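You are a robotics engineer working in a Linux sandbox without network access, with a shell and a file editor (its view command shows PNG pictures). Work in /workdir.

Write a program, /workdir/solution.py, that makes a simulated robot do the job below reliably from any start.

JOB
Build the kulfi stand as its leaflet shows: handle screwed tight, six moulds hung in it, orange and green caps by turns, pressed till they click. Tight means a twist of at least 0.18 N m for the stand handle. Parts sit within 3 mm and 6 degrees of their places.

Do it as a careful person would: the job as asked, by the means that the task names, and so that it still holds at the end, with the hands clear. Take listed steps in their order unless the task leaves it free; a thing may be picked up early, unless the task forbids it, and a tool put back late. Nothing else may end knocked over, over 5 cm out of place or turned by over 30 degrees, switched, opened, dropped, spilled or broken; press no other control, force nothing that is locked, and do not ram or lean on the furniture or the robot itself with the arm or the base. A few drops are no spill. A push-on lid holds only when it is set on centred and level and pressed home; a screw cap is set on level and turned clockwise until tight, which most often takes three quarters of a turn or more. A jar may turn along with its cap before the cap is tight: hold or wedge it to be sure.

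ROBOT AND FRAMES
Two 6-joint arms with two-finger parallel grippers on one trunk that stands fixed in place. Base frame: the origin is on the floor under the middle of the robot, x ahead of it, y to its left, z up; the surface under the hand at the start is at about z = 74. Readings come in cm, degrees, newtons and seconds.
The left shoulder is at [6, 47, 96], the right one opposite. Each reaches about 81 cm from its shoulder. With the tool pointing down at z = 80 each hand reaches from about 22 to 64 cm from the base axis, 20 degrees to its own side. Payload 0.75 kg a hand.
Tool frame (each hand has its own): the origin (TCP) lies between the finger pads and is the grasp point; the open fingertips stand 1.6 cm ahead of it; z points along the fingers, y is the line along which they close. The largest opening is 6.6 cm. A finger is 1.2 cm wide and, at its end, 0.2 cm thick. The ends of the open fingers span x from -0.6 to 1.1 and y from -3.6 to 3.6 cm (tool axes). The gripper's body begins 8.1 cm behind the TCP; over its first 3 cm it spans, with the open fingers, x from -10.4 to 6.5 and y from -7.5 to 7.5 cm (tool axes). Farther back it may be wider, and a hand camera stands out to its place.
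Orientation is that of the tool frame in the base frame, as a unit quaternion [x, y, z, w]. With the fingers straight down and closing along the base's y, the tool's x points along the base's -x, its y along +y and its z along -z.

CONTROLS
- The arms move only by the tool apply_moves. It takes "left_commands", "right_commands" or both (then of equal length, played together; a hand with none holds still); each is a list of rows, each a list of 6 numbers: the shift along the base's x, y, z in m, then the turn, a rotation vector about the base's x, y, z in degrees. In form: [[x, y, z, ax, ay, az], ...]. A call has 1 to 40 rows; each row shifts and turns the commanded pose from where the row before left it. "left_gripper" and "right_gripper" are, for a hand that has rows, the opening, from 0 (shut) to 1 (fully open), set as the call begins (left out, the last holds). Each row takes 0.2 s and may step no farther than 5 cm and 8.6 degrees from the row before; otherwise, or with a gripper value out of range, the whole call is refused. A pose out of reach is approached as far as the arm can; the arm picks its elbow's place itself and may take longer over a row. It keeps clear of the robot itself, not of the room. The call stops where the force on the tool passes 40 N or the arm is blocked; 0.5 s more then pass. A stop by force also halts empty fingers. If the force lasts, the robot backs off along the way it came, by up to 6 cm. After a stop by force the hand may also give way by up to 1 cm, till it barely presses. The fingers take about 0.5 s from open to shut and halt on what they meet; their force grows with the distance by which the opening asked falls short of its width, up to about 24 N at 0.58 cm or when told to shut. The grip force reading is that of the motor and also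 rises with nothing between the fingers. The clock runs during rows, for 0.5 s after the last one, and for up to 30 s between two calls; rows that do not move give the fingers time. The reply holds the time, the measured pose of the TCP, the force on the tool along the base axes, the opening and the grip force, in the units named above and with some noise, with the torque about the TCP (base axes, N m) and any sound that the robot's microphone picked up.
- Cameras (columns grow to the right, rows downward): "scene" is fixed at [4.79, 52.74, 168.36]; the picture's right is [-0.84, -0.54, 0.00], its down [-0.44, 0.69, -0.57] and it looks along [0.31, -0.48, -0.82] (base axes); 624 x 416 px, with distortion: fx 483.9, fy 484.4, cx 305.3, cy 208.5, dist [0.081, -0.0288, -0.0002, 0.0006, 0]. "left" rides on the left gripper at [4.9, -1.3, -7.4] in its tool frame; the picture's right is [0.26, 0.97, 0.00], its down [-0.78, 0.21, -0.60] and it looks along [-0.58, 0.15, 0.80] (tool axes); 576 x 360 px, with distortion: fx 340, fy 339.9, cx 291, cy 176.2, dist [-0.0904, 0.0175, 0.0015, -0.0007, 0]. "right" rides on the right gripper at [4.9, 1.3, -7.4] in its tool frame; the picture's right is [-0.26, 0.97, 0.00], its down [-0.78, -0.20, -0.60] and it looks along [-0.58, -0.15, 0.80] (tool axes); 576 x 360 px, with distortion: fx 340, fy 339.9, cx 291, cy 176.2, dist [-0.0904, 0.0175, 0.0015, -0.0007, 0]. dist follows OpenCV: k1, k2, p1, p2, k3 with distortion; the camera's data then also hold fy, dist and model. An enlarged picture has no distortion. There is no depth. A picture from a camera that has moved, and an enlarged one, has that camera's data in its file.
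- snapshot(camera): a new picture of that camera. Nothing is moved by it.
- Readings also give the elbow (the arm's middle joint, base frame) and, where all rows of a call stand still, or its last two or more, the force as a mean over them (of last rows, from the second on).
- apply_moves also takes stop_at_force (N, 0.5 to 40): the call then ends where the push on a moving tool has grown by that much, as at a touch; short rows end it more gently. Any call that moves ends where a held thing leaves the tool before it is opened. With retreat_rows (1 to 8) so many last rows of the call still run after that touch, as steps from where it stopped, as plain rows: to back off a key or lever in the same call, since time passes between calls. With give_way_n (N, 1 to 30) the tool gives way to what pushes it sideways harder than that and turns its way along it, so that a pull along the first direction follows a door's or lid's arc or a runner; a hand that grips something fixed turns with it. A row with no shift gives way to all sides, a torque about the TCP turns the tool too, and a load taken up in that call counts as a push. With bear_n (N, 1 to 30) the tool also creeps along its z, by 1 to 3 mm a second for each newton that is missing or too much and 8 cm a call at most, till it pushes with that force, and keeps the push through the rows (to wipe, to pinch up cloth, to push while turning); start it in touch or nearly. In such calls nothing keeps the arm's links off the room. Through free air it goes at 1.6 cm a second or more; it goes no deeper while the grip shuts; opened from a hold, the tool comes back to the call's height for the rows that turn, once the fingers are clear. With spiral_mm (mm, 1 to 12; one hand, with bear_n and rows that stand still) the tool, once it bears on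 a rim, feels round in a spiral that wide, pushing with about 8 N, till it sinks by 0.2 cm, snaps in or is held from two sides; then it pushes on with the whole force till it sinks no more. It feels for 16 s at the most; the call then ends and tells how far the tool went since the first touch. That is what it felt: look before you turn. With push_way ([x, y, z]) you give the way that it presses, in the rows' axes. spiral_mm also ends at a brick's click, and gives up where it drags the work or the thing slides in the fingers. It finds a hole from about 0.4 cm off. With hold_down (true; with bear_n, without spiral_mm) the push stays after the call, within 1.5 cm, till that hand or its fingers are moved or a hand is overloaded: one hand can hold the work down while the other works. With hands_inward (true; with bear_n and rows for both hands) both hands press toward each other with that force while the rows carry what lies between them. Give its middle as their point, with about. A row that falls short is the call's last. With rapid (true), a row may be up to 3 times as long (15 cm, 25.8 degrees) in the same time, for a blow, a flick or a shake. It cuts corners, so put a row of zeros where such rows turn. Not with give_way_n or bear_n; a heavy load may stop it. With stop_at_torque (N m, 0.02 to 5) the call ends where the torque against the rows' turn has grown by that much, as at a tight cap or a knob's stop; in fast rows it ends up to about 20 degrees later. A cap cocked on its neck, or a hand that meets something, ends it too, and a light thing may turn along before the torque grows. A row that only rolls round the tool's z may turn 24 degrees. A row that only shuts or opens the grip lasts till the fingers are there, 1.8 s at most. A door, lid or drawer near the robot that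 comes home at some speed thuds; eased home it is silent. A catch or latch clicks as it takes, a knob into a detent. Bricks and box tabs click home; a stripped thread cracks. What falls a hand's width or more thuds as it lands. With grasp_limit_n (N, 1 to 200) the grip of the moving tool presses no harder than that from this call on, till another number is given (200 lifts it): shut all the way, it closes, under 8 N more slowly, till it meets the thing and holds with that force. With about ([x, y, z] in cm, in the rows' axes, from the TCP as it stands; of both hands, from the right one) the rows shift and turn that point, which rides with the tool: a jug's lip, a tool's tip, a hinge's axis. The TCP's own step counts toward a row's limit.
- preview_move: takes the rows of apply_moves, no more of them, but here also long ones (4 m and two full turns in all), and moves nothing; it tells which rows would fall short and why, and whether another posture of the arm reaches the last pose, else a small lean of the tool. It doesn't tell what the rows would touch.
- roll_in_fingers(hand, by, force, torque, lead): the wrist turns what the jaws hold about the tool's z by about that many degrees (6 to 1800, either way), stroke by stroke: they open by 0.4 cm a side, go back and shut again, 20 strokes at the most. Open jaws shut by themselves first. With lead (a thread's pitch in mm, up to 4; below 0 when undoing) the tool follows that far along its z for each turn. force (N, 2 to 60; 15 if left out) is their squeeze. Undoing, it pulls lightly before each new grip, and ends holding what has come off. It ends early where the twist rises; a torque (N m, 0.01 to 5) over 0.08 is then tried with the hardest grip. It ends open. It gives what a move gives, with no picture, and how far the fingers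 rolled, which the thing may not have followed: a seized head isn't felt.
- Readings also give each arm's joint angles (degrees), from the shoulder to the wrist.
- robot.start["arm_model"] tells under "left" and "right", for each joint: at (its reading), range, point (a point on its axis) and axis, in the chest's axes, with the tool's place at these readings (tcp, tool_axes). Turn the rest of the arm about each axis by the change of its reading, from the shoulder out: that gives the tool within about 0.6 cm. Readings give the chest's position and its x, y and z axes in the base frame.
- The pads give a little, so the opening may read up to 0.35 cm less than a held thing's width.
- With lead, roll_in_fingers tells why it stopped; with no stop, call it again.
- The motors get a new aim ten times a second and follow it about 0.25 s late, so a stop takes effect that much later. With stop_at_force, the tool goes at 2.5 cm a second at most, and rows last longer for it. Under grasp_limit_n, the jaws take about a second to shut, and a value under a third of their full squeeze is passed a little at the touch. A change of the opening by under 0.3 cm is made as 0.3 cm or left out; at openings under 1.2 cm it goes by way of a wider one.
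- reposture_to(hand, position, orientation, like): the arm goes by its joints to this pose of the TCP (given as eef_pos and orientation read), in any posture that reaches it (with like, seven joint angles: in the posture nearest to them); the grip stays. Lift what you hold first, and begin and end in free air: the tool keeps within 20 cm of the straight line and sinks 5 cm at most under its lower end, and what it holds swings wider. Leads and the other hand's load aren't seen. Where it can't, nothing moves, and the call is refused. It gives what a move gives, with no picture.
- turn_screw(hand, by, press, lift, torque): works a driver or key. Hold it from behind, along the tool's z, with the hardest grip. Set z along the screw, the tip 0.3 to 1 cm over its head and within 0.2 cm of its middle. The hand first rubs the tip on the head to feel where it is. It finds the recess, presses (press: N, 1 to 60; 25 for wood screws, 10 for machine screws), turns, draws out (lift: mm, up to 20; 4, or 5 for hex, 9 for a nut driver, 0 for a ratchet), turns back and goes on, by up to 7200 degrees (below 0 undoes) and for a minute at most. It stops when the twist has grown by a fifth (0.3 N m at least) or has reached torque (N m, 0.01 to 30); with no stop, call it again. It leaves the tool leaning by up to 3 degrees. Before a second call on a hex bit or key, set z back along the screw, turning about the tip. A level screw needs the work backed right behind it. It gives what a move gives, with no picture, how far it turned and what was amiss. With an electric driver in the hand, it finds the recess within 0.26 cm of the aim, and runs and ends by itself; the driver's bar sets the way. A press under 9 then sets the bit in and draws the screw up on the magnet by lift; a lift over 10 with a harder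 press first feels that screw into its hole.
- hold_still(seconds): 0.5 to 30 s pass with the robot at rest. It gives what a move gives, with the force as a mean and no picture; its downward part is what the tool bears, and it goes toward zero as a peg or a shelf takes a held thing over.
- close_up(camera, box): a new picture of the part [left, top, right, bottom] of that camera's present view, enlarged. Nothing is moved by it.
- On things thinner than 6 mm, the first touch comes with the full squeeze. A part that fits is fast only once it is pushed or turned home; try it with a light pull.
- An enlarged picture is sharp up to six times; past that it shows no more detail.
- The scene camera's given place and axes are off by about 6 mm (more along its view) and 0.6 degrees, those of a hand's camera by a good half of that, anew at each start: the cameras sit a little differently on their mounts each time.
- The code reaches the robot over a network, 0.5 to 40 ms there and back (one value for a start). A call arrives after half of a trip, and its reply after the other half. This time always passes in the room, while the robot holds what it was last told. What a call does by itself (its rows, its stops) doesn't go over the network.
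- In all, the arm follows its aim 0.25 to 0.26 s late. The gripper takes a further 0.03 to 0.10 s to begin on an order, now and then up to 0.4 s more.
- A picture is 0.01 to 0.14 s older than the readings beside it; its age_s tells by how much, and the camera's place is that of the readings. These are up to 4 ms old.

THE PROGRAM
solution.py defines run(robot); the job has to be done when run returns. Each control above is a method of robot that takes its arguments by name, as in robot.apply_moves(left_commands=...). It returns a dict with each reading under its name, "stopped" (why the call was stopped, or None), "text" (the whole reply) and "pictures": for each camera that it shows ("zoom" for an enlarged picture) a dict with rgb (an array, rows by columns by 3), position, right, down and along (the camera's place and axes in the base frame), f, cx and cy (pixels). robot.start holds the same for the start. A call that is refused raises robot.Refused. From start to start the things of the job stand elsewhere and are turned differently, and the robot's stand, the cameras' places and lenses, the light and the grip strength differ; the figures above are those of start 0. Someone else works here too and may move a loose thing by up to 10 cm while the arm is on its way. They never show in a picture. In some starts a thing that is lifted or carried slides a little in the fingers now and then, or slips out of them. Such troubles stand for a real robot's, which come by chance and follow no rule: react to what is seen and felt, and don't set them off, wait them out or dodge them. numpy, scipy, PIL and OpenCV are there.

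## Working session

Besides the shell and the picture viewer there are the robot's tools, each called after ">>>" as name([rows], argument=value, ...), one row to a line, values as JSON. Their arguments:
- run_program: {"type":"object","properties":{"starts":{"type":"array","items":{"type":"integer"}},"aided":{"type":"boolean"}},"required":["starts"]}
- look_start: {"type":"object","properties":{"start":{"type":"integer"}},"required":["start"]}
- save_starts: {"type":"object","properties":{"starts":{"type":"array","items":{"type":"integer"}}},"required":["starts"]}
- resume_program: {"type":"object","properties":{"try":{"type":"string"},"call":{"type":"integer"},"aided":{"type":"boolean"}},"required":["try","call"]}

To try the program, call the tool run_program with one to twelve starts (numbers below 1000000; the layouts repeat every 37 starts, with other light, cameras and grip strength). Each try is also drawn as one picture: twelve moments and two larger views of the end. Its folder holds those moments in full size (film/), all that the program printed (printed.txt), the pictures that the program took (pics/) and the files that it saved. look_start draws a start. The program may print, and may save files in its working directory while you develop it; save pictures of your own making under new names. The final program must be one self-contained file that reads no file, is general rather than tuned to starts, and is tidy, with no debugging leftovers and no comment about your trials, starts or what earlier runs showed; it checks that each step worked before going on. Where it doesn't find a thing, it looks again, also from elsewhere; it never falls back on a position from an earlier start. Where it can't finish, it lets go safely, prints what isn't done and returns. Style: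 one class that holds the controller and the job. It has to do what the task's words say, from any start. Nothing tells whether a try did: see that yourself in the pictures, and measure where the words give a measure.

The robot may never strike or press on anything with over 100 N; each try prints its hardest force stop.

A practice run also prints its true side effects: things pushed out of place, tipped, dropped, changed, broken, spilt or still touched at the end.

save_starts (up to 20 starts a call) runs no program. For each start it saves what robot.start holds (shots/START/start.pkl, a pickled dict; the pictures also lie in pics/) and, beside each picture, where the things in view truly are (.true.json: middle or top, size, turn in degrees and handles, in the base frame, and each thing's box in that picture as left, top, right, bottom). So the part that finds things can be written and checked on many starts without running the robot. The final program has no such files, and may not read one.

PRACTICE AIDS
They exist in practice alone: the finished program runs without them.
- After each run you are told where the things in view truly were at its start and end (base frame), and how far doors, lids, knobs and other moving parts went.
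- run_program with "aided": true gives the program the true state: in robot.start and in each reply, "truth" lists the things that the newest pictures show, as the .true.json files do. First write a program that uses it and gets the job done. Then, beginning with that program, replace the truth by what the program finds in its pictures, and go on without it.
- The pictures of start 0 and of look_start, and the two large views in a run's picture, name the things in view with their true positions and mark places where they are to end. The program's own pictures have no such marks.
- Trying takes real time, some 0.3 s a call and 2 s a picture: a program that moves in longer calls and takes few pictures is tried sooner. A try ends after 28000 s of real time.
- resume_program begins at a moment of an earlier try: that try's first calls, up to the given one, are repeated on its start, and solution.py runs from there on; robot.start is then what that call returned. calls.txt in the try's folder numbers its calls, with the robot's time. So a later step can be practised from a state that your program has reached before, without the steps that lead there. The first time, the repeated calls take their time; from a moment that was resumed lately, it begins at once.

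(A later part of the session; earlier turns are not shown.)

```bash
cd /workdir && wc -l src/* && ls dev
```

```text
   252 src/10_geometry.py
   249 src/20_shapes.py
   131 src/30_pictures.py
   232 src/40_finding.py
   251 src/50_controller.py
   115 src/55_world.py
   284 src/60_planning.py
   346 src/65_handling.py
   373 src/70_job.py
     3 src/90_run.py
  2236 total
a0.py
a1.py
a10.py
a2.py
a3.py
a4.py
a5.py
a6.py
a7.py
a8.py
a9.py
ba0.py
build.py
c.py
ck.py
e1.py
e2.py
e3.py
e4.py
e5.py
ed.py
full.py
harness.py
kin0.py
lint.py
mont.py
off.py
show.py
sim.py
sim0.py
t0.py
t1.py
t10.py
t11.py
t12.py
t13.py
t14.py
t15.py
t16.py
t17.py
t18.py
t19.py
t2.py
t20.py
t21.py
t22.py
t23.py
t24.py
t25.py
t26.py
t27.py
t28.py
t29.py
t3.py
t30.py
t31.py
t4.py
t5.py
t6.py
t7.py
t8.py
t9.py
tr.py
v.py
vis0.py
x1.py
x10.py
x11.py
x2.py
x3.py
x4.py
x5.py
x6.py
x7.py
x8.py
x9.py
xbase.py
```

```bash
cd /workdir && cat src/10_geometry.py src/20_shapes.py
```

```text
"""Builds the kulfi stand with two arms and their hand cameras.

The arms first calibrate themselves from overlapping pictures of the table. Every part is then
found by matching its outline in several pictures, and looked at again before it is taken, in the
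hand, and once it is in place. Lengths are in cm and angles in degrees, in the calibrated base frame.
"""
from functools import lru_cache, partial
from itertools import groupby, islice, product
from types import SimpleNamespace as Record

import cv2
import numpy as np
from scipy import ndimage
from scipy.linalg import block_diag
from scipy.sparse import coo_matrix
from scipy.sparse.csgraph import connected_components, dijkstra
from scipy.spatial import ConvexHull, KDTree
from scipy.spatial.transform import Rotation

# ---------------------------------------------------------------- geometry

X, Y, UP = np.eye(3)


def unit(v):
    return v / np.maximum(length(v), 1e-12)[..., None]


def length(v):
    return np.sqrt(np.einsum('...i,...i', v, v))


def turn(vector):
    """Rotation matrix of a rotation vector."""
    return Rotation.from_rotvec(np.array(vector, float), degrees=True).as_matrix()


def turn_of(matrix):
    """Rotation vector of a rotation matrix."""
    return Rotation.from_matrix(matrix).as_rotvec(degrees=True)


def turns_between(frames):
    """Rotation vectors that lead from each frame to the next."""
    return turn_of(frames[1:] @ np.swapaxes(frames[:-1], 1, 2))


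def spin(axis, angle):
    """Rotation matrices about the coordinate axis 0, 1 or 2."""
    angle = np.radians(angle)
    i, j = (axis + 1) % 3, (axis + 2) % 3
    matrix = np.zeros(np.shape(angle) + (3, 3))
    matrix[..., axis, axis] = 1
    matrix[..., i, i] = matrix[..., j, j] = np.cos(angle)
    matrix[..., j, i], matrix[..., i, j] = np.sin(angle), -np.sin(angle)
    return matrix


def angle_between(a, b):
    a, b = unit(a), unit(b)
    return np.degrees(2 * np.arctan2(length(a - b), length(a + b)))


def swing(a, b):
    """The shortest rotation that takes direction a to direction b."""
    return turn(unit(np.cross(a, b)) * angle_between(a, b))


def frame_along(axis):
    """A frame whose z is the given axis."""
    return swing(UP, axis) if axis[2] > -0.999 else swing(-UP, axis) @ spin(0, 180)


def bearing(v):
    return np.degrees(np.arctan2(v[..., 1], v[..., 0]))


def heading(angle):
    return spin(2, angle)[..., 0]


def box(xs, ys, zs):
    return np.array(list(product(xs, ys, zs)), float)


def hull(points):
    """A convex body: its corners, and its faces as rows (normal, offset)."""
    shell = ConvexHull(points)
    return Record(corners=shell.points[shell.vertices], faces=np.unique(shell.equations.round(4), axis=0))


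def placed(body, origin, frame):
    normals = body.faces[:, :3] @ frame.T
    return Record(corners=body.corners @ frame.T + origin, faces=np.c_[normals, body.faces[:, 3] - normals @ origin])


def distance_to(body, points):
    """Signed distance of points from a convex body; near its corners it reads short."""
    return (body.faces[:, :3] @ points.T + body.faces[:, 3:]).max(0)


def skin_of_bodies(bodies):
    """Points that fill convex bodies coarsely."""
    shares = np.array([0, 0.25, 0.5])[:, None, None, None]
    return np.concatenate([(shares * b.corners[:, None] + (1 - shares) * b.corners).reshape(-1, 3) for b in bodies])


def hidden(points, eye, bodies, margin=0.0):
    """Which points lie behind or in one of the bodies, seen from the eye."""
    covered = np.zeros(len(points), bool)
    for body in bodies:
        near = (body.faces[:, :3] @ eye + body.faces[:, 3] - margin)[:, None]
        far = body.faces[:, :3] @ points.T + body.faces[:, 3:] - margin
        if ((near[:, 0] > 0) & (far.min(1, initial=1) > 0)).any():
            continue
        crossing = near / np.where(near == far, 1e-9, near - far)
        enter = np.where(far <= near, crossing, 0).max(0, initial=0)
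        leave = np.where(far > near, crossing, 1).min(0, initial=1)
        covered |= enter < leave
    return covered


def circle(centre, axis, radius, count):
    """Points on a circle, and its tangents there."""
    frame = frame_along(axis)
    angles = np.arange(count) * 360 / count
    return centre + radius * heading(angles) @ frame.T, heading(angles + 90) @ frame.T


def segment(start, end, step):
    """Points on a straight line, and its tangents there."""
    count = max(2, int(length(end - start) / step))
    share = (np.arange(count)[:, None] + 0.5) / count
    return start + share * (end - start), np.tile(unit(end - start), (count, 1))


def cheapest_chain(costs):
    """The cheapest way from place 0 to place 1 with up to three grasps, given the cost of each grasp at each place.

    Gives its cost and its (place, grasp) pairs.
    """
    outward, onward = costs[:2, None] + costs
    there, on = outward.min(1), onward.min(1)
    there[:2], on[:2] = (0, np.inf), (np.inf, 0)
    before, after = there[:, None] + costs, on[:, None] + costs
    grasp = (before.min(0) + after.min(0)).argmin()
    start, end = before[:, grasp].argmin(), after[:, grasp].argmin()
    first, last = outward[start].argmin(), onward[end].argmin()
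    chain = [(0, first), (start, first)] * int(start > 1) + [(start, grasp), (end, grasp)]
    chain += [(end, last), (1, last)] * int(end > 1)
    return before[start, grasp] + after[end, grasp], chain


def joined(curves):
    return tuple(np.concatenate(column) for column in zip(*curves))


# ---------------------------------------------------------------- the robot

UPPER_ARM, FOREARM, HAND = np.hypot(30, 6), 30.0, 20.0
ELBOW_OFFSET = np.degrees(np.arctan2(6, 30))
JOINT_LOW = np.array([-60, -66, 18, -120, 14, -170.0])    # clear of limits, full stretch and a straight wrist
JOINT_HIGH = np.array([120, 69.3, 168, 120, 122, 170.0])
HOME = np.array([-5.0, -25, 100, 0, 100, 0])
FULL_GAP = 6.6
PLATFORM = hull(box((-20, 17), (-65, 65), (70, 82)))
FOREARM_BODY = hull(box((-4, 4), (-4, 4), (-3, FOREARM + 3)))
FINGER_SECTIONS = ((1.6, -0.2, 0.85, 0.25), (0, -0.75, 1.15, 0.95), (-2.5, -1.85, 1.9, 2.25),
                   (-5, -2.7, 2.8, 2.7), (-6, -2.8, 2.8, 3.1), (-7.8, -2.4, 2.4, 3.0))    # z, x from, x to, thickness
FINGERTIP = np.array([0.3, 0, 1.6])
CALIBRATION_SPREAD = np.r_[1, 2, 2, 4, 4, 4, [1] * 3, [0.4] * 6]    # joint zeros, shoulder, camera shift and turn


def shoulder(side):
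    return np.array([6, -47.0 * side, 96])


def forward(side, q):
    """TCP, tool frame, elbow and wrist at joint angles q; side is -1 for the left arm and 1 for the right."""
    q = np.moveaxis(np.asarray(q, float), -1, 0)
    base = spin(2, side * q[0])
    elbow = shoulder(side) + UPPER_ARM * (base @ spin(1, q[1] + ELBOW_OFFSET))[..., 2]
    forearm = base @ spin(1, q[1] + q[2])
    wrist = elbow + FOREARM * forearm[..., 2]
    frame = forearm @ spin(2, side * q[3]) @ spin(1, q[4]) @ spin(2, side * q[5])
    return wrist + HAND * frame[..., 2], frame, elbow, wrist


def inverse(side, tcp, frame):
    """Joint angles for tool poses; a pose out of reach comes out with a straight elbow."""
    wrist = tcp - HAND * frame[..., 2] - shoulder(side)
    reach = length(wrist)
    slope = angle_between(wrist, UP)

    def corner(near, far):
        return np.degrees(np.arccos(np.clip((near ** 2 + reach ** 2 - far ** 2) / (2 * near * reach), -1, 1)))

    upper, lower = slope - corner(UPPER_ARM, FOREARM), slope + corner(FOREARM, UPPER_ARM)
    rest = np.swapaxes(spin(2, bearing(wrist)) @ spin(1, lower), -1, -2) @ frame
    return np.stack([side * bearing(wrist), upper - ELBOW_OFFSET, lower - upper + ELBOW_OFFSET,
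                     side * bearing(rest[..., 2]), angle_between(rest[..., 2], UP),
                     side * bearing(rest[..., 2, :] * [-1, 1, 0])], -1)


def joint_room(q):
    """Degrees left to the nearest joint limit."""
    return np.minimum(q - JOINT_LOW, JOINT_HIGH - q).min(-1)


def joint_play(q, weight=0.0):
    """The edges of the band in which each joint's reading trails its command, with a weight in the hand."""
    tcp, _, elbow, wrist = forward(1, q)
    lever = length((0.75 * wrist + 0.25 * tcp - shoulder(1))[:2])
    torques = weight / 100 * np.array([0, length((tcp - shoulder(1))[:2]), length((tcp - elbow)[:2]), 0, 0, 0])
    middle = np.array([0, 0.034 * lever - 0.25, 0.42, 0, 0, 0]) + [0, 0.35, 0.22, 0, 0, 0] * torques
    half = np.array([0.15, 0.3 + 0.015 * lever, 0.35, 0.2, 0.22, 0.2]) + 0.1 * np.maximum(torques, 0)
    return middle + [-half, half]


def lens_place(side):
    return np.array([4.9, 1.3 * side, -7.4])


@lru_cache(None)
def gripper(side, gap_mm):
    """The gripper as convex bodies in the tool frame, the two fingers first."""
    half = gap_mm / 20
    fingers = [[(x, way * y, z) for z, left, right, thickness in FINGER_SECTIONS
                for x in (left, right) for y in (half, half + thickness)] for way in (1, -1)]
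    rail = box((-2.2, 2.2), (-7.6, 7.6), (-8, -10.5))
    camera = box((2, 6.5), (1.3 * side - 2, 1.3 * side + 2), (-7.9, -11))
    bracket = np.r_[box((-10.6, -6), (-3.2, 3.2), (-8.3, -13)), box((-12, -2), (-3.2, 3.2), (-11, -15))]
    wrist = box((-3.2, 3.2), (-3.8, 3.8), (-10, -23))
    return [hull(points) for points in (*fingers, rail, camera, bracket, wrist)]


def base_room(side, q):
    """How far the hand stays from the robot's platform and from the arm's own column."""
    tcp, frame = forward(side, q)[:2]
    points = np.concatenate([body.corners for body in gripper(side, 50)]) @ frame.T + tcp
    platform = np.maximum(points[:, 0] - 19, points[:, 2] - 83.7)
    column = np.maximum(length((points - shoulder(side))[:, :2]) - 12, points[:, 2] - 102)
    return min(platform.min(), column.min())


def aimed_camera(side, target, distance, azimuth, lean, roll, rise=0.2):
    """Tool pose whose camera sees the target from a distance, leaning from straight down towards an azimuth."""
    ray = unit(np.array([-0.58, -0.15 * side, 0.8]) + rise * np.array([0.78, 0.2 * side, 0.6]))
    frame = spin(2, azimuth) @ spin(1, -np.asarray(lean)) @ spin(2, roll) @ spin(1, 180) @ swing(ray, UP)
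    return target - frame @ ray * np.asarray(distance)[..., None] - frame @ lens_place(side), frame


# ---------------------------------------------------------------- the things of the job

TABLE, BOARD_TOP, RACK_TOP = 74.0, 74.8, 80.8
BOARD = (17.0, 12.5)                                      # half length and half width
RACK_ENDS, RACK_HALF_WIDTH = (-7.5, 16.5), 8.0            # in the mould board's frame
RACK_HOLES = box((-3.5, 4.5, 12.5), (-4, 4), (0,))
PEGS = box((-12.5,), (-4.5, 4.5), (0.5, 1.0, 1.5))[:, None] + 0.35 * heading(90.0 * np.arange(4))
DISC_HOLES = 6.2 * heading(60.0 * np.arange(6))
DISC_PLATE, HOLE_RADIUS = 0.38, 1.88


def turned_shape(profile, rings=(), recess=None, holes=(), colour=None, tinted=()):
    """A solid of revolution. Profile, rings and the two ends of a recess, floor and mouth, are (radius, height)."""
    profile = np.array(profile, float)
    slices = [(a, b) for a, b in zip(profile, profile[1:]) if b[1] > a[1]]
    bodies = [hull(np.concatenate([circle((z + lip) * UP, UP, r, 12)[0] for r, z in ends for lip in (-0.005, 0.005)]))
              for ends in slices]
    rim = np.r_[[(0.1, profile[0, 1])], profile, [(0.1, profile[-1, 1])]]
    stations = np.concatenate([np.linspace(a, b, int(length(b - a) / 0.9) + 1, endpoint=False)
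                               for a, b in zip(rim, rim[1:])] + [rim[-1:]])
    skin = np.concatenate([circle(z * UP, UP, r, int(2 * np.pi * r / 0.7) + 1)[0] for r, z in stations])
    return Record(profile=profile, slices=slices, rings=list(rings), recess=recess, holes=holes, wires=(),
                  bodies=bodies, skin=skin, height=profile[-1, 1], colour=colour, tinted=np.array(tinted, float))


def flat_shape(outlines, holes=(), bodies=()):
    """A thing known by closed outlines and holes in level planes."""
    wires = [(a, b) for corners in outlines for a, b in zip(corners, np.roll(corners, 1, 0))]
    skin = [box(*(np.linspace(low, high, int((high - low) / 0.9) + 1) for low, high in zip(b.min(0), b.max(0))))
            for b in bodies]
    return Record(profile=(), slices=(), rings=[], recess=None, holes=holes, wires=wires, height=0.0, colour=None,
                  bodies=[hull(b) for b in bodies], skin=np.concatenate(skin + [np.zeros((0, 3))]))


def rectangle(xs, ys, z):
    return box(xs, ys, (z,))[[0, 1, 3, 2]]


def rack_shape():
    top, xs, w = RACK_TOP - BOARD_TOP, RACK_ENDS, RACK_HALF_WIDTH
    walls = [box(xs, (way * (w - 0.8), way * w), (0, top)) for way in (1, -1)]
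    outlines = [rectangle((-BOARD[0], BOARD[0]), (-BOARD[1], BOARD[1]), 0), rectangle(xs, (-w, w), top)]
    return flat_shape(outlines, [(hole + top * UP, HOLE_RADIUS) for hole in RACK_HOLES],
                      walls + [box(xs, (-w, w), (top - 0.4, top))])


def cap_shape(colour):
    return turned_shape([(2.4, 0), (2.4, 1.6)], rings=[(2.2, 0)], recess=[(2.2, 1.42), (2.2, 0)], colour=colour,
                        tinted=circle(1.6 * UP, UP, 1.4, 6)[0])


CAPS = ('orange cap', 'green cap')
SHAPES = {
    'foot': turned_shape([(7.6, 0), (7.6, 0.45), (1, 0.8), (1, 1.2), (0.4, 1.2), (0.4, 10), (0.25, 10.2)]),
    'sleeve': turned_shape([(1, 0), (1, 5.8)], rings=[(0.5, 0), (0.5, 5.8)], colour='black',
                           tinted=np.outer(np.linspace(0.6, 5.2, 6), UP)),
    'disc': turned_shape([(8.8, 0), (8.8, DISC_PLATE), (1.2, DISC_PLATE), (1.2, 2)], rings=[(0.44, 2)],
                         holes=[(hole + DISC_PLATE * UP, HOLE_RADIUS) for hole in DISC_HOLES]),
    'handle': turned_shape([(1.08, 0), (1.08, 1.4), (0.78, 1.4), (0.78, 5.8), (1.46, 6.45), (1.46, 8), (1.08, 8.4)],
                           rings=[(0.5, 0)], colour='black', tinted=np.outer(np.linspace(0.6, 7.8, 8), UP)),
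    'mould': turned_shape([(0.8, 0), (1.86, 5.3), (2.1, 5.6), (2.1, 8.0), (2.03, 8.6)], rings=[(1.85, 8.6)],
                          recess=[(1.78, 8.0), (1.85, 8.6)], colour='steel',
                          tinted=np.outer(np.linspace(1.5, 7.5, 7), UP)),
    'orange cap': cap_shape('orange'),
    'green cap': cap_shape('green'),
    'fingertip': turned_shape([(0.02, 0), (0.02, 0.1)]),
    'cap board': flat_shape([rectangle((-BOARD[0], BOARD[0]), (-BOARD[1], BOARD[1]), 0)]),
    'rack': rack_shape(),
    'table edge': flat_shape([np.array([-20 * Y, 20 * Y])]),
}
GRIPS = {    # ways to hold a thing: height of the grasp on it, depth of the grasp in the fingers, cost
    'foot': [(6.5, 0.5, 0), (8.5, 0.5, 0.3)],
    'sleeve': [(4.9, 0.6, 0), (5.0, 1.0, 0.3), (3.4, 0.9, 0.8)],
    'disc': [(1.45, 0.8, 0)],
    'handle': [(7.15, 0.6, 0), (7.15, 1.1, 0.8), (4.6, 0.9, 0.5), (2.8, 0.9, 1.5)],
    'mould': [(7.3, 0.6, 0), (7.7, 0.9, 0.3), (6.2, 1.0, 1.0)],
    **dict.fromkeys(CAPS, [(0.95, 0.9, 0)]),
}
LAST_GRIPS = {    # for a thing that lies in a tight corner or upside down
    'sleeve': [(2.9, 1.1, 2), (4.2, 1.2, 2), (5.5, 1.1, 2)],
    'handle': [(0.6, 0.9, 3), (3.7, 1.1, 2), (5.2, 1.1, 2), (7.8, 1.1, 2)],
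    'mould': [(1.3, 1.0, 4), (2.8, 1.0, 3), (4.4, 1.0, 2), (7.0, 1.3, 2), (8.2, 1.2, 2)],
    **dict.fromkeys(CAPS, [(0.55, 1.1, 2), (1.1, 1.1, 2)]),
}
BACK = np.array([0, 2, 4.5, 7.5])    # distances from a grasp on the open hand's way in and out


def thing(kind, origin, frame, **more):
    return Record(kind=kind, shape=SHAPES[kind], origin=np.array(origin, float), frame=frame, **more)


def resting_frame(axis):
    """The frame with that z whose y is level."""
    return spin(2, bearing(axis)) @ spin(1, angle_between(axis, UP))


def point_on(part, height):
    return part.origin + height * part.frame[:, 2]


def middle_of(part):
    return point_on(part, part.shape.height / 2)


def top_of(part):
    return point_on(part, part.shape.height)


def tilt_of(part):
    return angle_between(part.frame[:, 2], UP)


def bodies_of(parts):
    return [placed(body, part.origin, part.frame) for part in parts for body in part.shape.bodies]


def skin_of(part):
    return part.shape.skin @ part.frame.T + part.origin


def hold_of(kind, height, depth, lean, across=0.25):
    """A thing's pose in the tool frame: gripped at a height on its axis, with the tool leaning from that axis."""
    frame = spin(1, 180 - lean).T
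    return thing(kind, np.array([across, 0, depth]) - height * frame[:, 2], frame)


def width_of(hold):
    """How wide a thing is where the pads meet it."""
    radii, heights = hold.shape.profile.T
    return 2 * np.interp((np.array([0.25, 0, 0.8]) - hold.origin) @ hold.frame[:, 2], heights, radii)


@lru_cache(None)
def holds_for(kind, awkward=False):
    """The ways to hold a kind of thing in which the gripper clears it, each with a cost."""
    holds = [(hold_of(kind, height, depth, lean), cost + 0.012 * abs(lean) + 0.1 * (lean % 10))
             for height, depth, cost in GRIPS[kind] + LAST_GRIPS.get(kind, []) * awkward for lean in range(-135, 136, 5)]
    return [(hold, cost) for hold, cost in holds
            if min(distance_to(body, skin_of(hold) + back * UP).min()
                   for body in gripper(1, round(10 * width_of(hold)) + 7) for back in BACK) > 0.03]


def fingertip_holds():
    """The lowest point of the shut fingers as if it were a held thing, for the ways in which the tool may lean."""
    corners = np.concatenate([finger.corners for finger in gripper(1, 0)[:2]])
    frames = [(spin(1, 180 - lean) @ spin(2, roll)).T for lean in range(5, 60, 10) for roll in range(0, 360, 45)]
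    return [thing('fingertip', corners[(corners @ frame[:, 2]).argmin()], frame) for frame in frames]


def carried(hold, tcp, frame):
    """Where a held thing is."""
    return thing(hold.kind, tcp + frame @ hold.origin, frame @ hold.frame)


def seen_from(part, tcp, frame):
    """A thing's pose in a tool's frame."""
    return thing(part.kind, (part.origin - tcp) @ frame, frame.T @ part.frame)


def tool_for(hold, origin, frame):
    """The tool poses that put a held thing at given poses."""
    tool = frame @ hold.frame.T
    return origin - tool @ hold.origin, tool


def self_hidden(shape, points, eye):
    """Which points of a solid of revolution the solid itself hides; all in its own frame."""
    covered = np.zeros(len(points), bool)
    sight = eye - points
    sight[:, 2] += 1e-9
    for (r0, z0), (r1, z1) in shape.slices:
        ends = (np.array([[z0 + 0.01], [z1 - 0.01]]) - points[:, 2]) / sight[:, 2]
        first, last = np.maximum(ends.min(0), 0), np.minimum(ends.max(0), 1)
        slope = (r1 - r0) / (z1 - z0)
        radius, growth = r0 - 0.01 + slope * (points[:, 2] - z0), slope * sight[:, 2]
        a = (sight[:, :2] ** 2).sum(1) - growth ** 2
        b = (sight[:, :2] * points[:, :2]).sum(1) - radius * growth
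        c = (points[:, :2] ** 2).sum(1) - radius ** 2
        t = np.array([first, last, np.clip(-b / np.maximum(a, 1e-9), first, last)])
        covered |= (first < last) & ((a * t * t + 2 * b * t + c).min(0) < 0)
    return covered


@lru_cache(None)
def fixed_edges(kind, step):
    shape = SHAPES[kind]
    rings = [(z * UP, r) for r, z in [*shape.profile, *shape.rings]] + list(shape.holes)
    return joined([circle(centre, UP, r, int(max(8, 2 * np.pi * r / step))) for centre, r in rings]
                  + [segment(a, b, step) for a, b in shape.wires])


def outline(part, eye, step):
    """Points and tangents of the part's edges and contours that face the eye."""
    shape, eye = part.shape, (eye - part.origin) @ part.frame
    curves = [fixed_edges(part.kind, step)]
    towards = unit(eye * [1, 1, 0])
    for (r0, z0), (r1, z1) in shape.slices:
        cosine = (r0 + (r1 - r0) / (z1 - z0) * (eye[2] - z0)) / max(length(eye[:2]), 1e-6)
        if z1 - z0 > step and abs(cosine) < 1:
            for way in (1, -1):
                out = cosine * towards + way * np.sqrt(1 - cosine ** 2) * np.array([-towards[1], towards[0], 0])
                curves.append(segment(z0 * UP + r0 * out, z1 * UP + r1 * out, step))
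    points, tangents = joined(curves)
    seen = ~(self_hidden(shape, points, eye) if shape.slices else hidden(points, eye, shape.bodies, -0.05))
    points, tangents = points[seen], tangents[seen]
    if shape.recess:
        (radius, z), (mouth, level) = shape.recess
        ring, along = circle(z * UP, UP, radius, int(2 * np.pi * radius / step))
        share = (level - z) / (eye[2] - z)
        seen = (length((ring + (eye - ring) * share)[:, :2]) < mouth - 0.1) & (0 < share < 1)
        points, tangents = np.r_[points, ring[seen]], np.r_[tangents, along[seen]]
    return points @ part.frame.T + part.origin, tangents @ part.frame.T


def joint_outline(parts, eye, step):
    """The outline of parts that hide each other."""
    curves = []
    for part in parts:
        points, tangents = outline(part, eye, step)
        seen = ~hidden(points, eye, bodies_of(other for other in parts if other is not part), -0.03)
        curves.append((points[seen], tangents[seen]))
    return joined(curves)


def flipped(part):
    return thing(part.kind, top_of(part), part.frame @ spin(0, 180))


def fallen_poses(kind):
    """The ways a thing may rest against something or upside down, like those of rest_poses."""
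    shape = SHAPES[kind]
    return [((TABLE + BOARD_TOP) / 2 - ((shape.skin - shape.height / 2 * UP) @ spin(1, tilt)[2]).min(), tilt,
             np.arange(0, 360 if tilt < 180 else 1, 15)) for tilt in (22, 45, 67, 90, 112, 135, 157, 180)]


def rest_poses(kind):
    """The ways a thing may rest: (height of its middle, tilt, bearings to try)."""
    ground, half = (TABLE + BOARD_TOP) / 2, SHAPES[kind].height / 2
    around = np.arange(0, 360, 12)
    return {'foot': [(TABLE + half, 0, [0])],
            'disc': [(BOARD_TOP + half, 0, np.arange(0, 60, 5))],
            'sleeve': [(ground + half, 0, [0]), (ground + 1, 90, np.arange(0, 180, 12))],
            'handle': [(ground + half, 0, [0]), (ground + 1.45, 89, around)],
            'mould': [(TABLE + half, 0, [0]), (BOARD_TOP + 0.2 + half, 0, [0]), (ground + 1.6, 82, around)],
            'cap board': [(BOARD_TOP, 0, np.arange(-20, 21, 2))],
            'table edge': [(TABLE, 0, np.arange(-10, 11, 1))],
            'rack': [(BOARD_TOP, 0, np.arange(-20, 21, 2))]}.get(kind, [(ground + 0.2 + half, 0, [0])])
```

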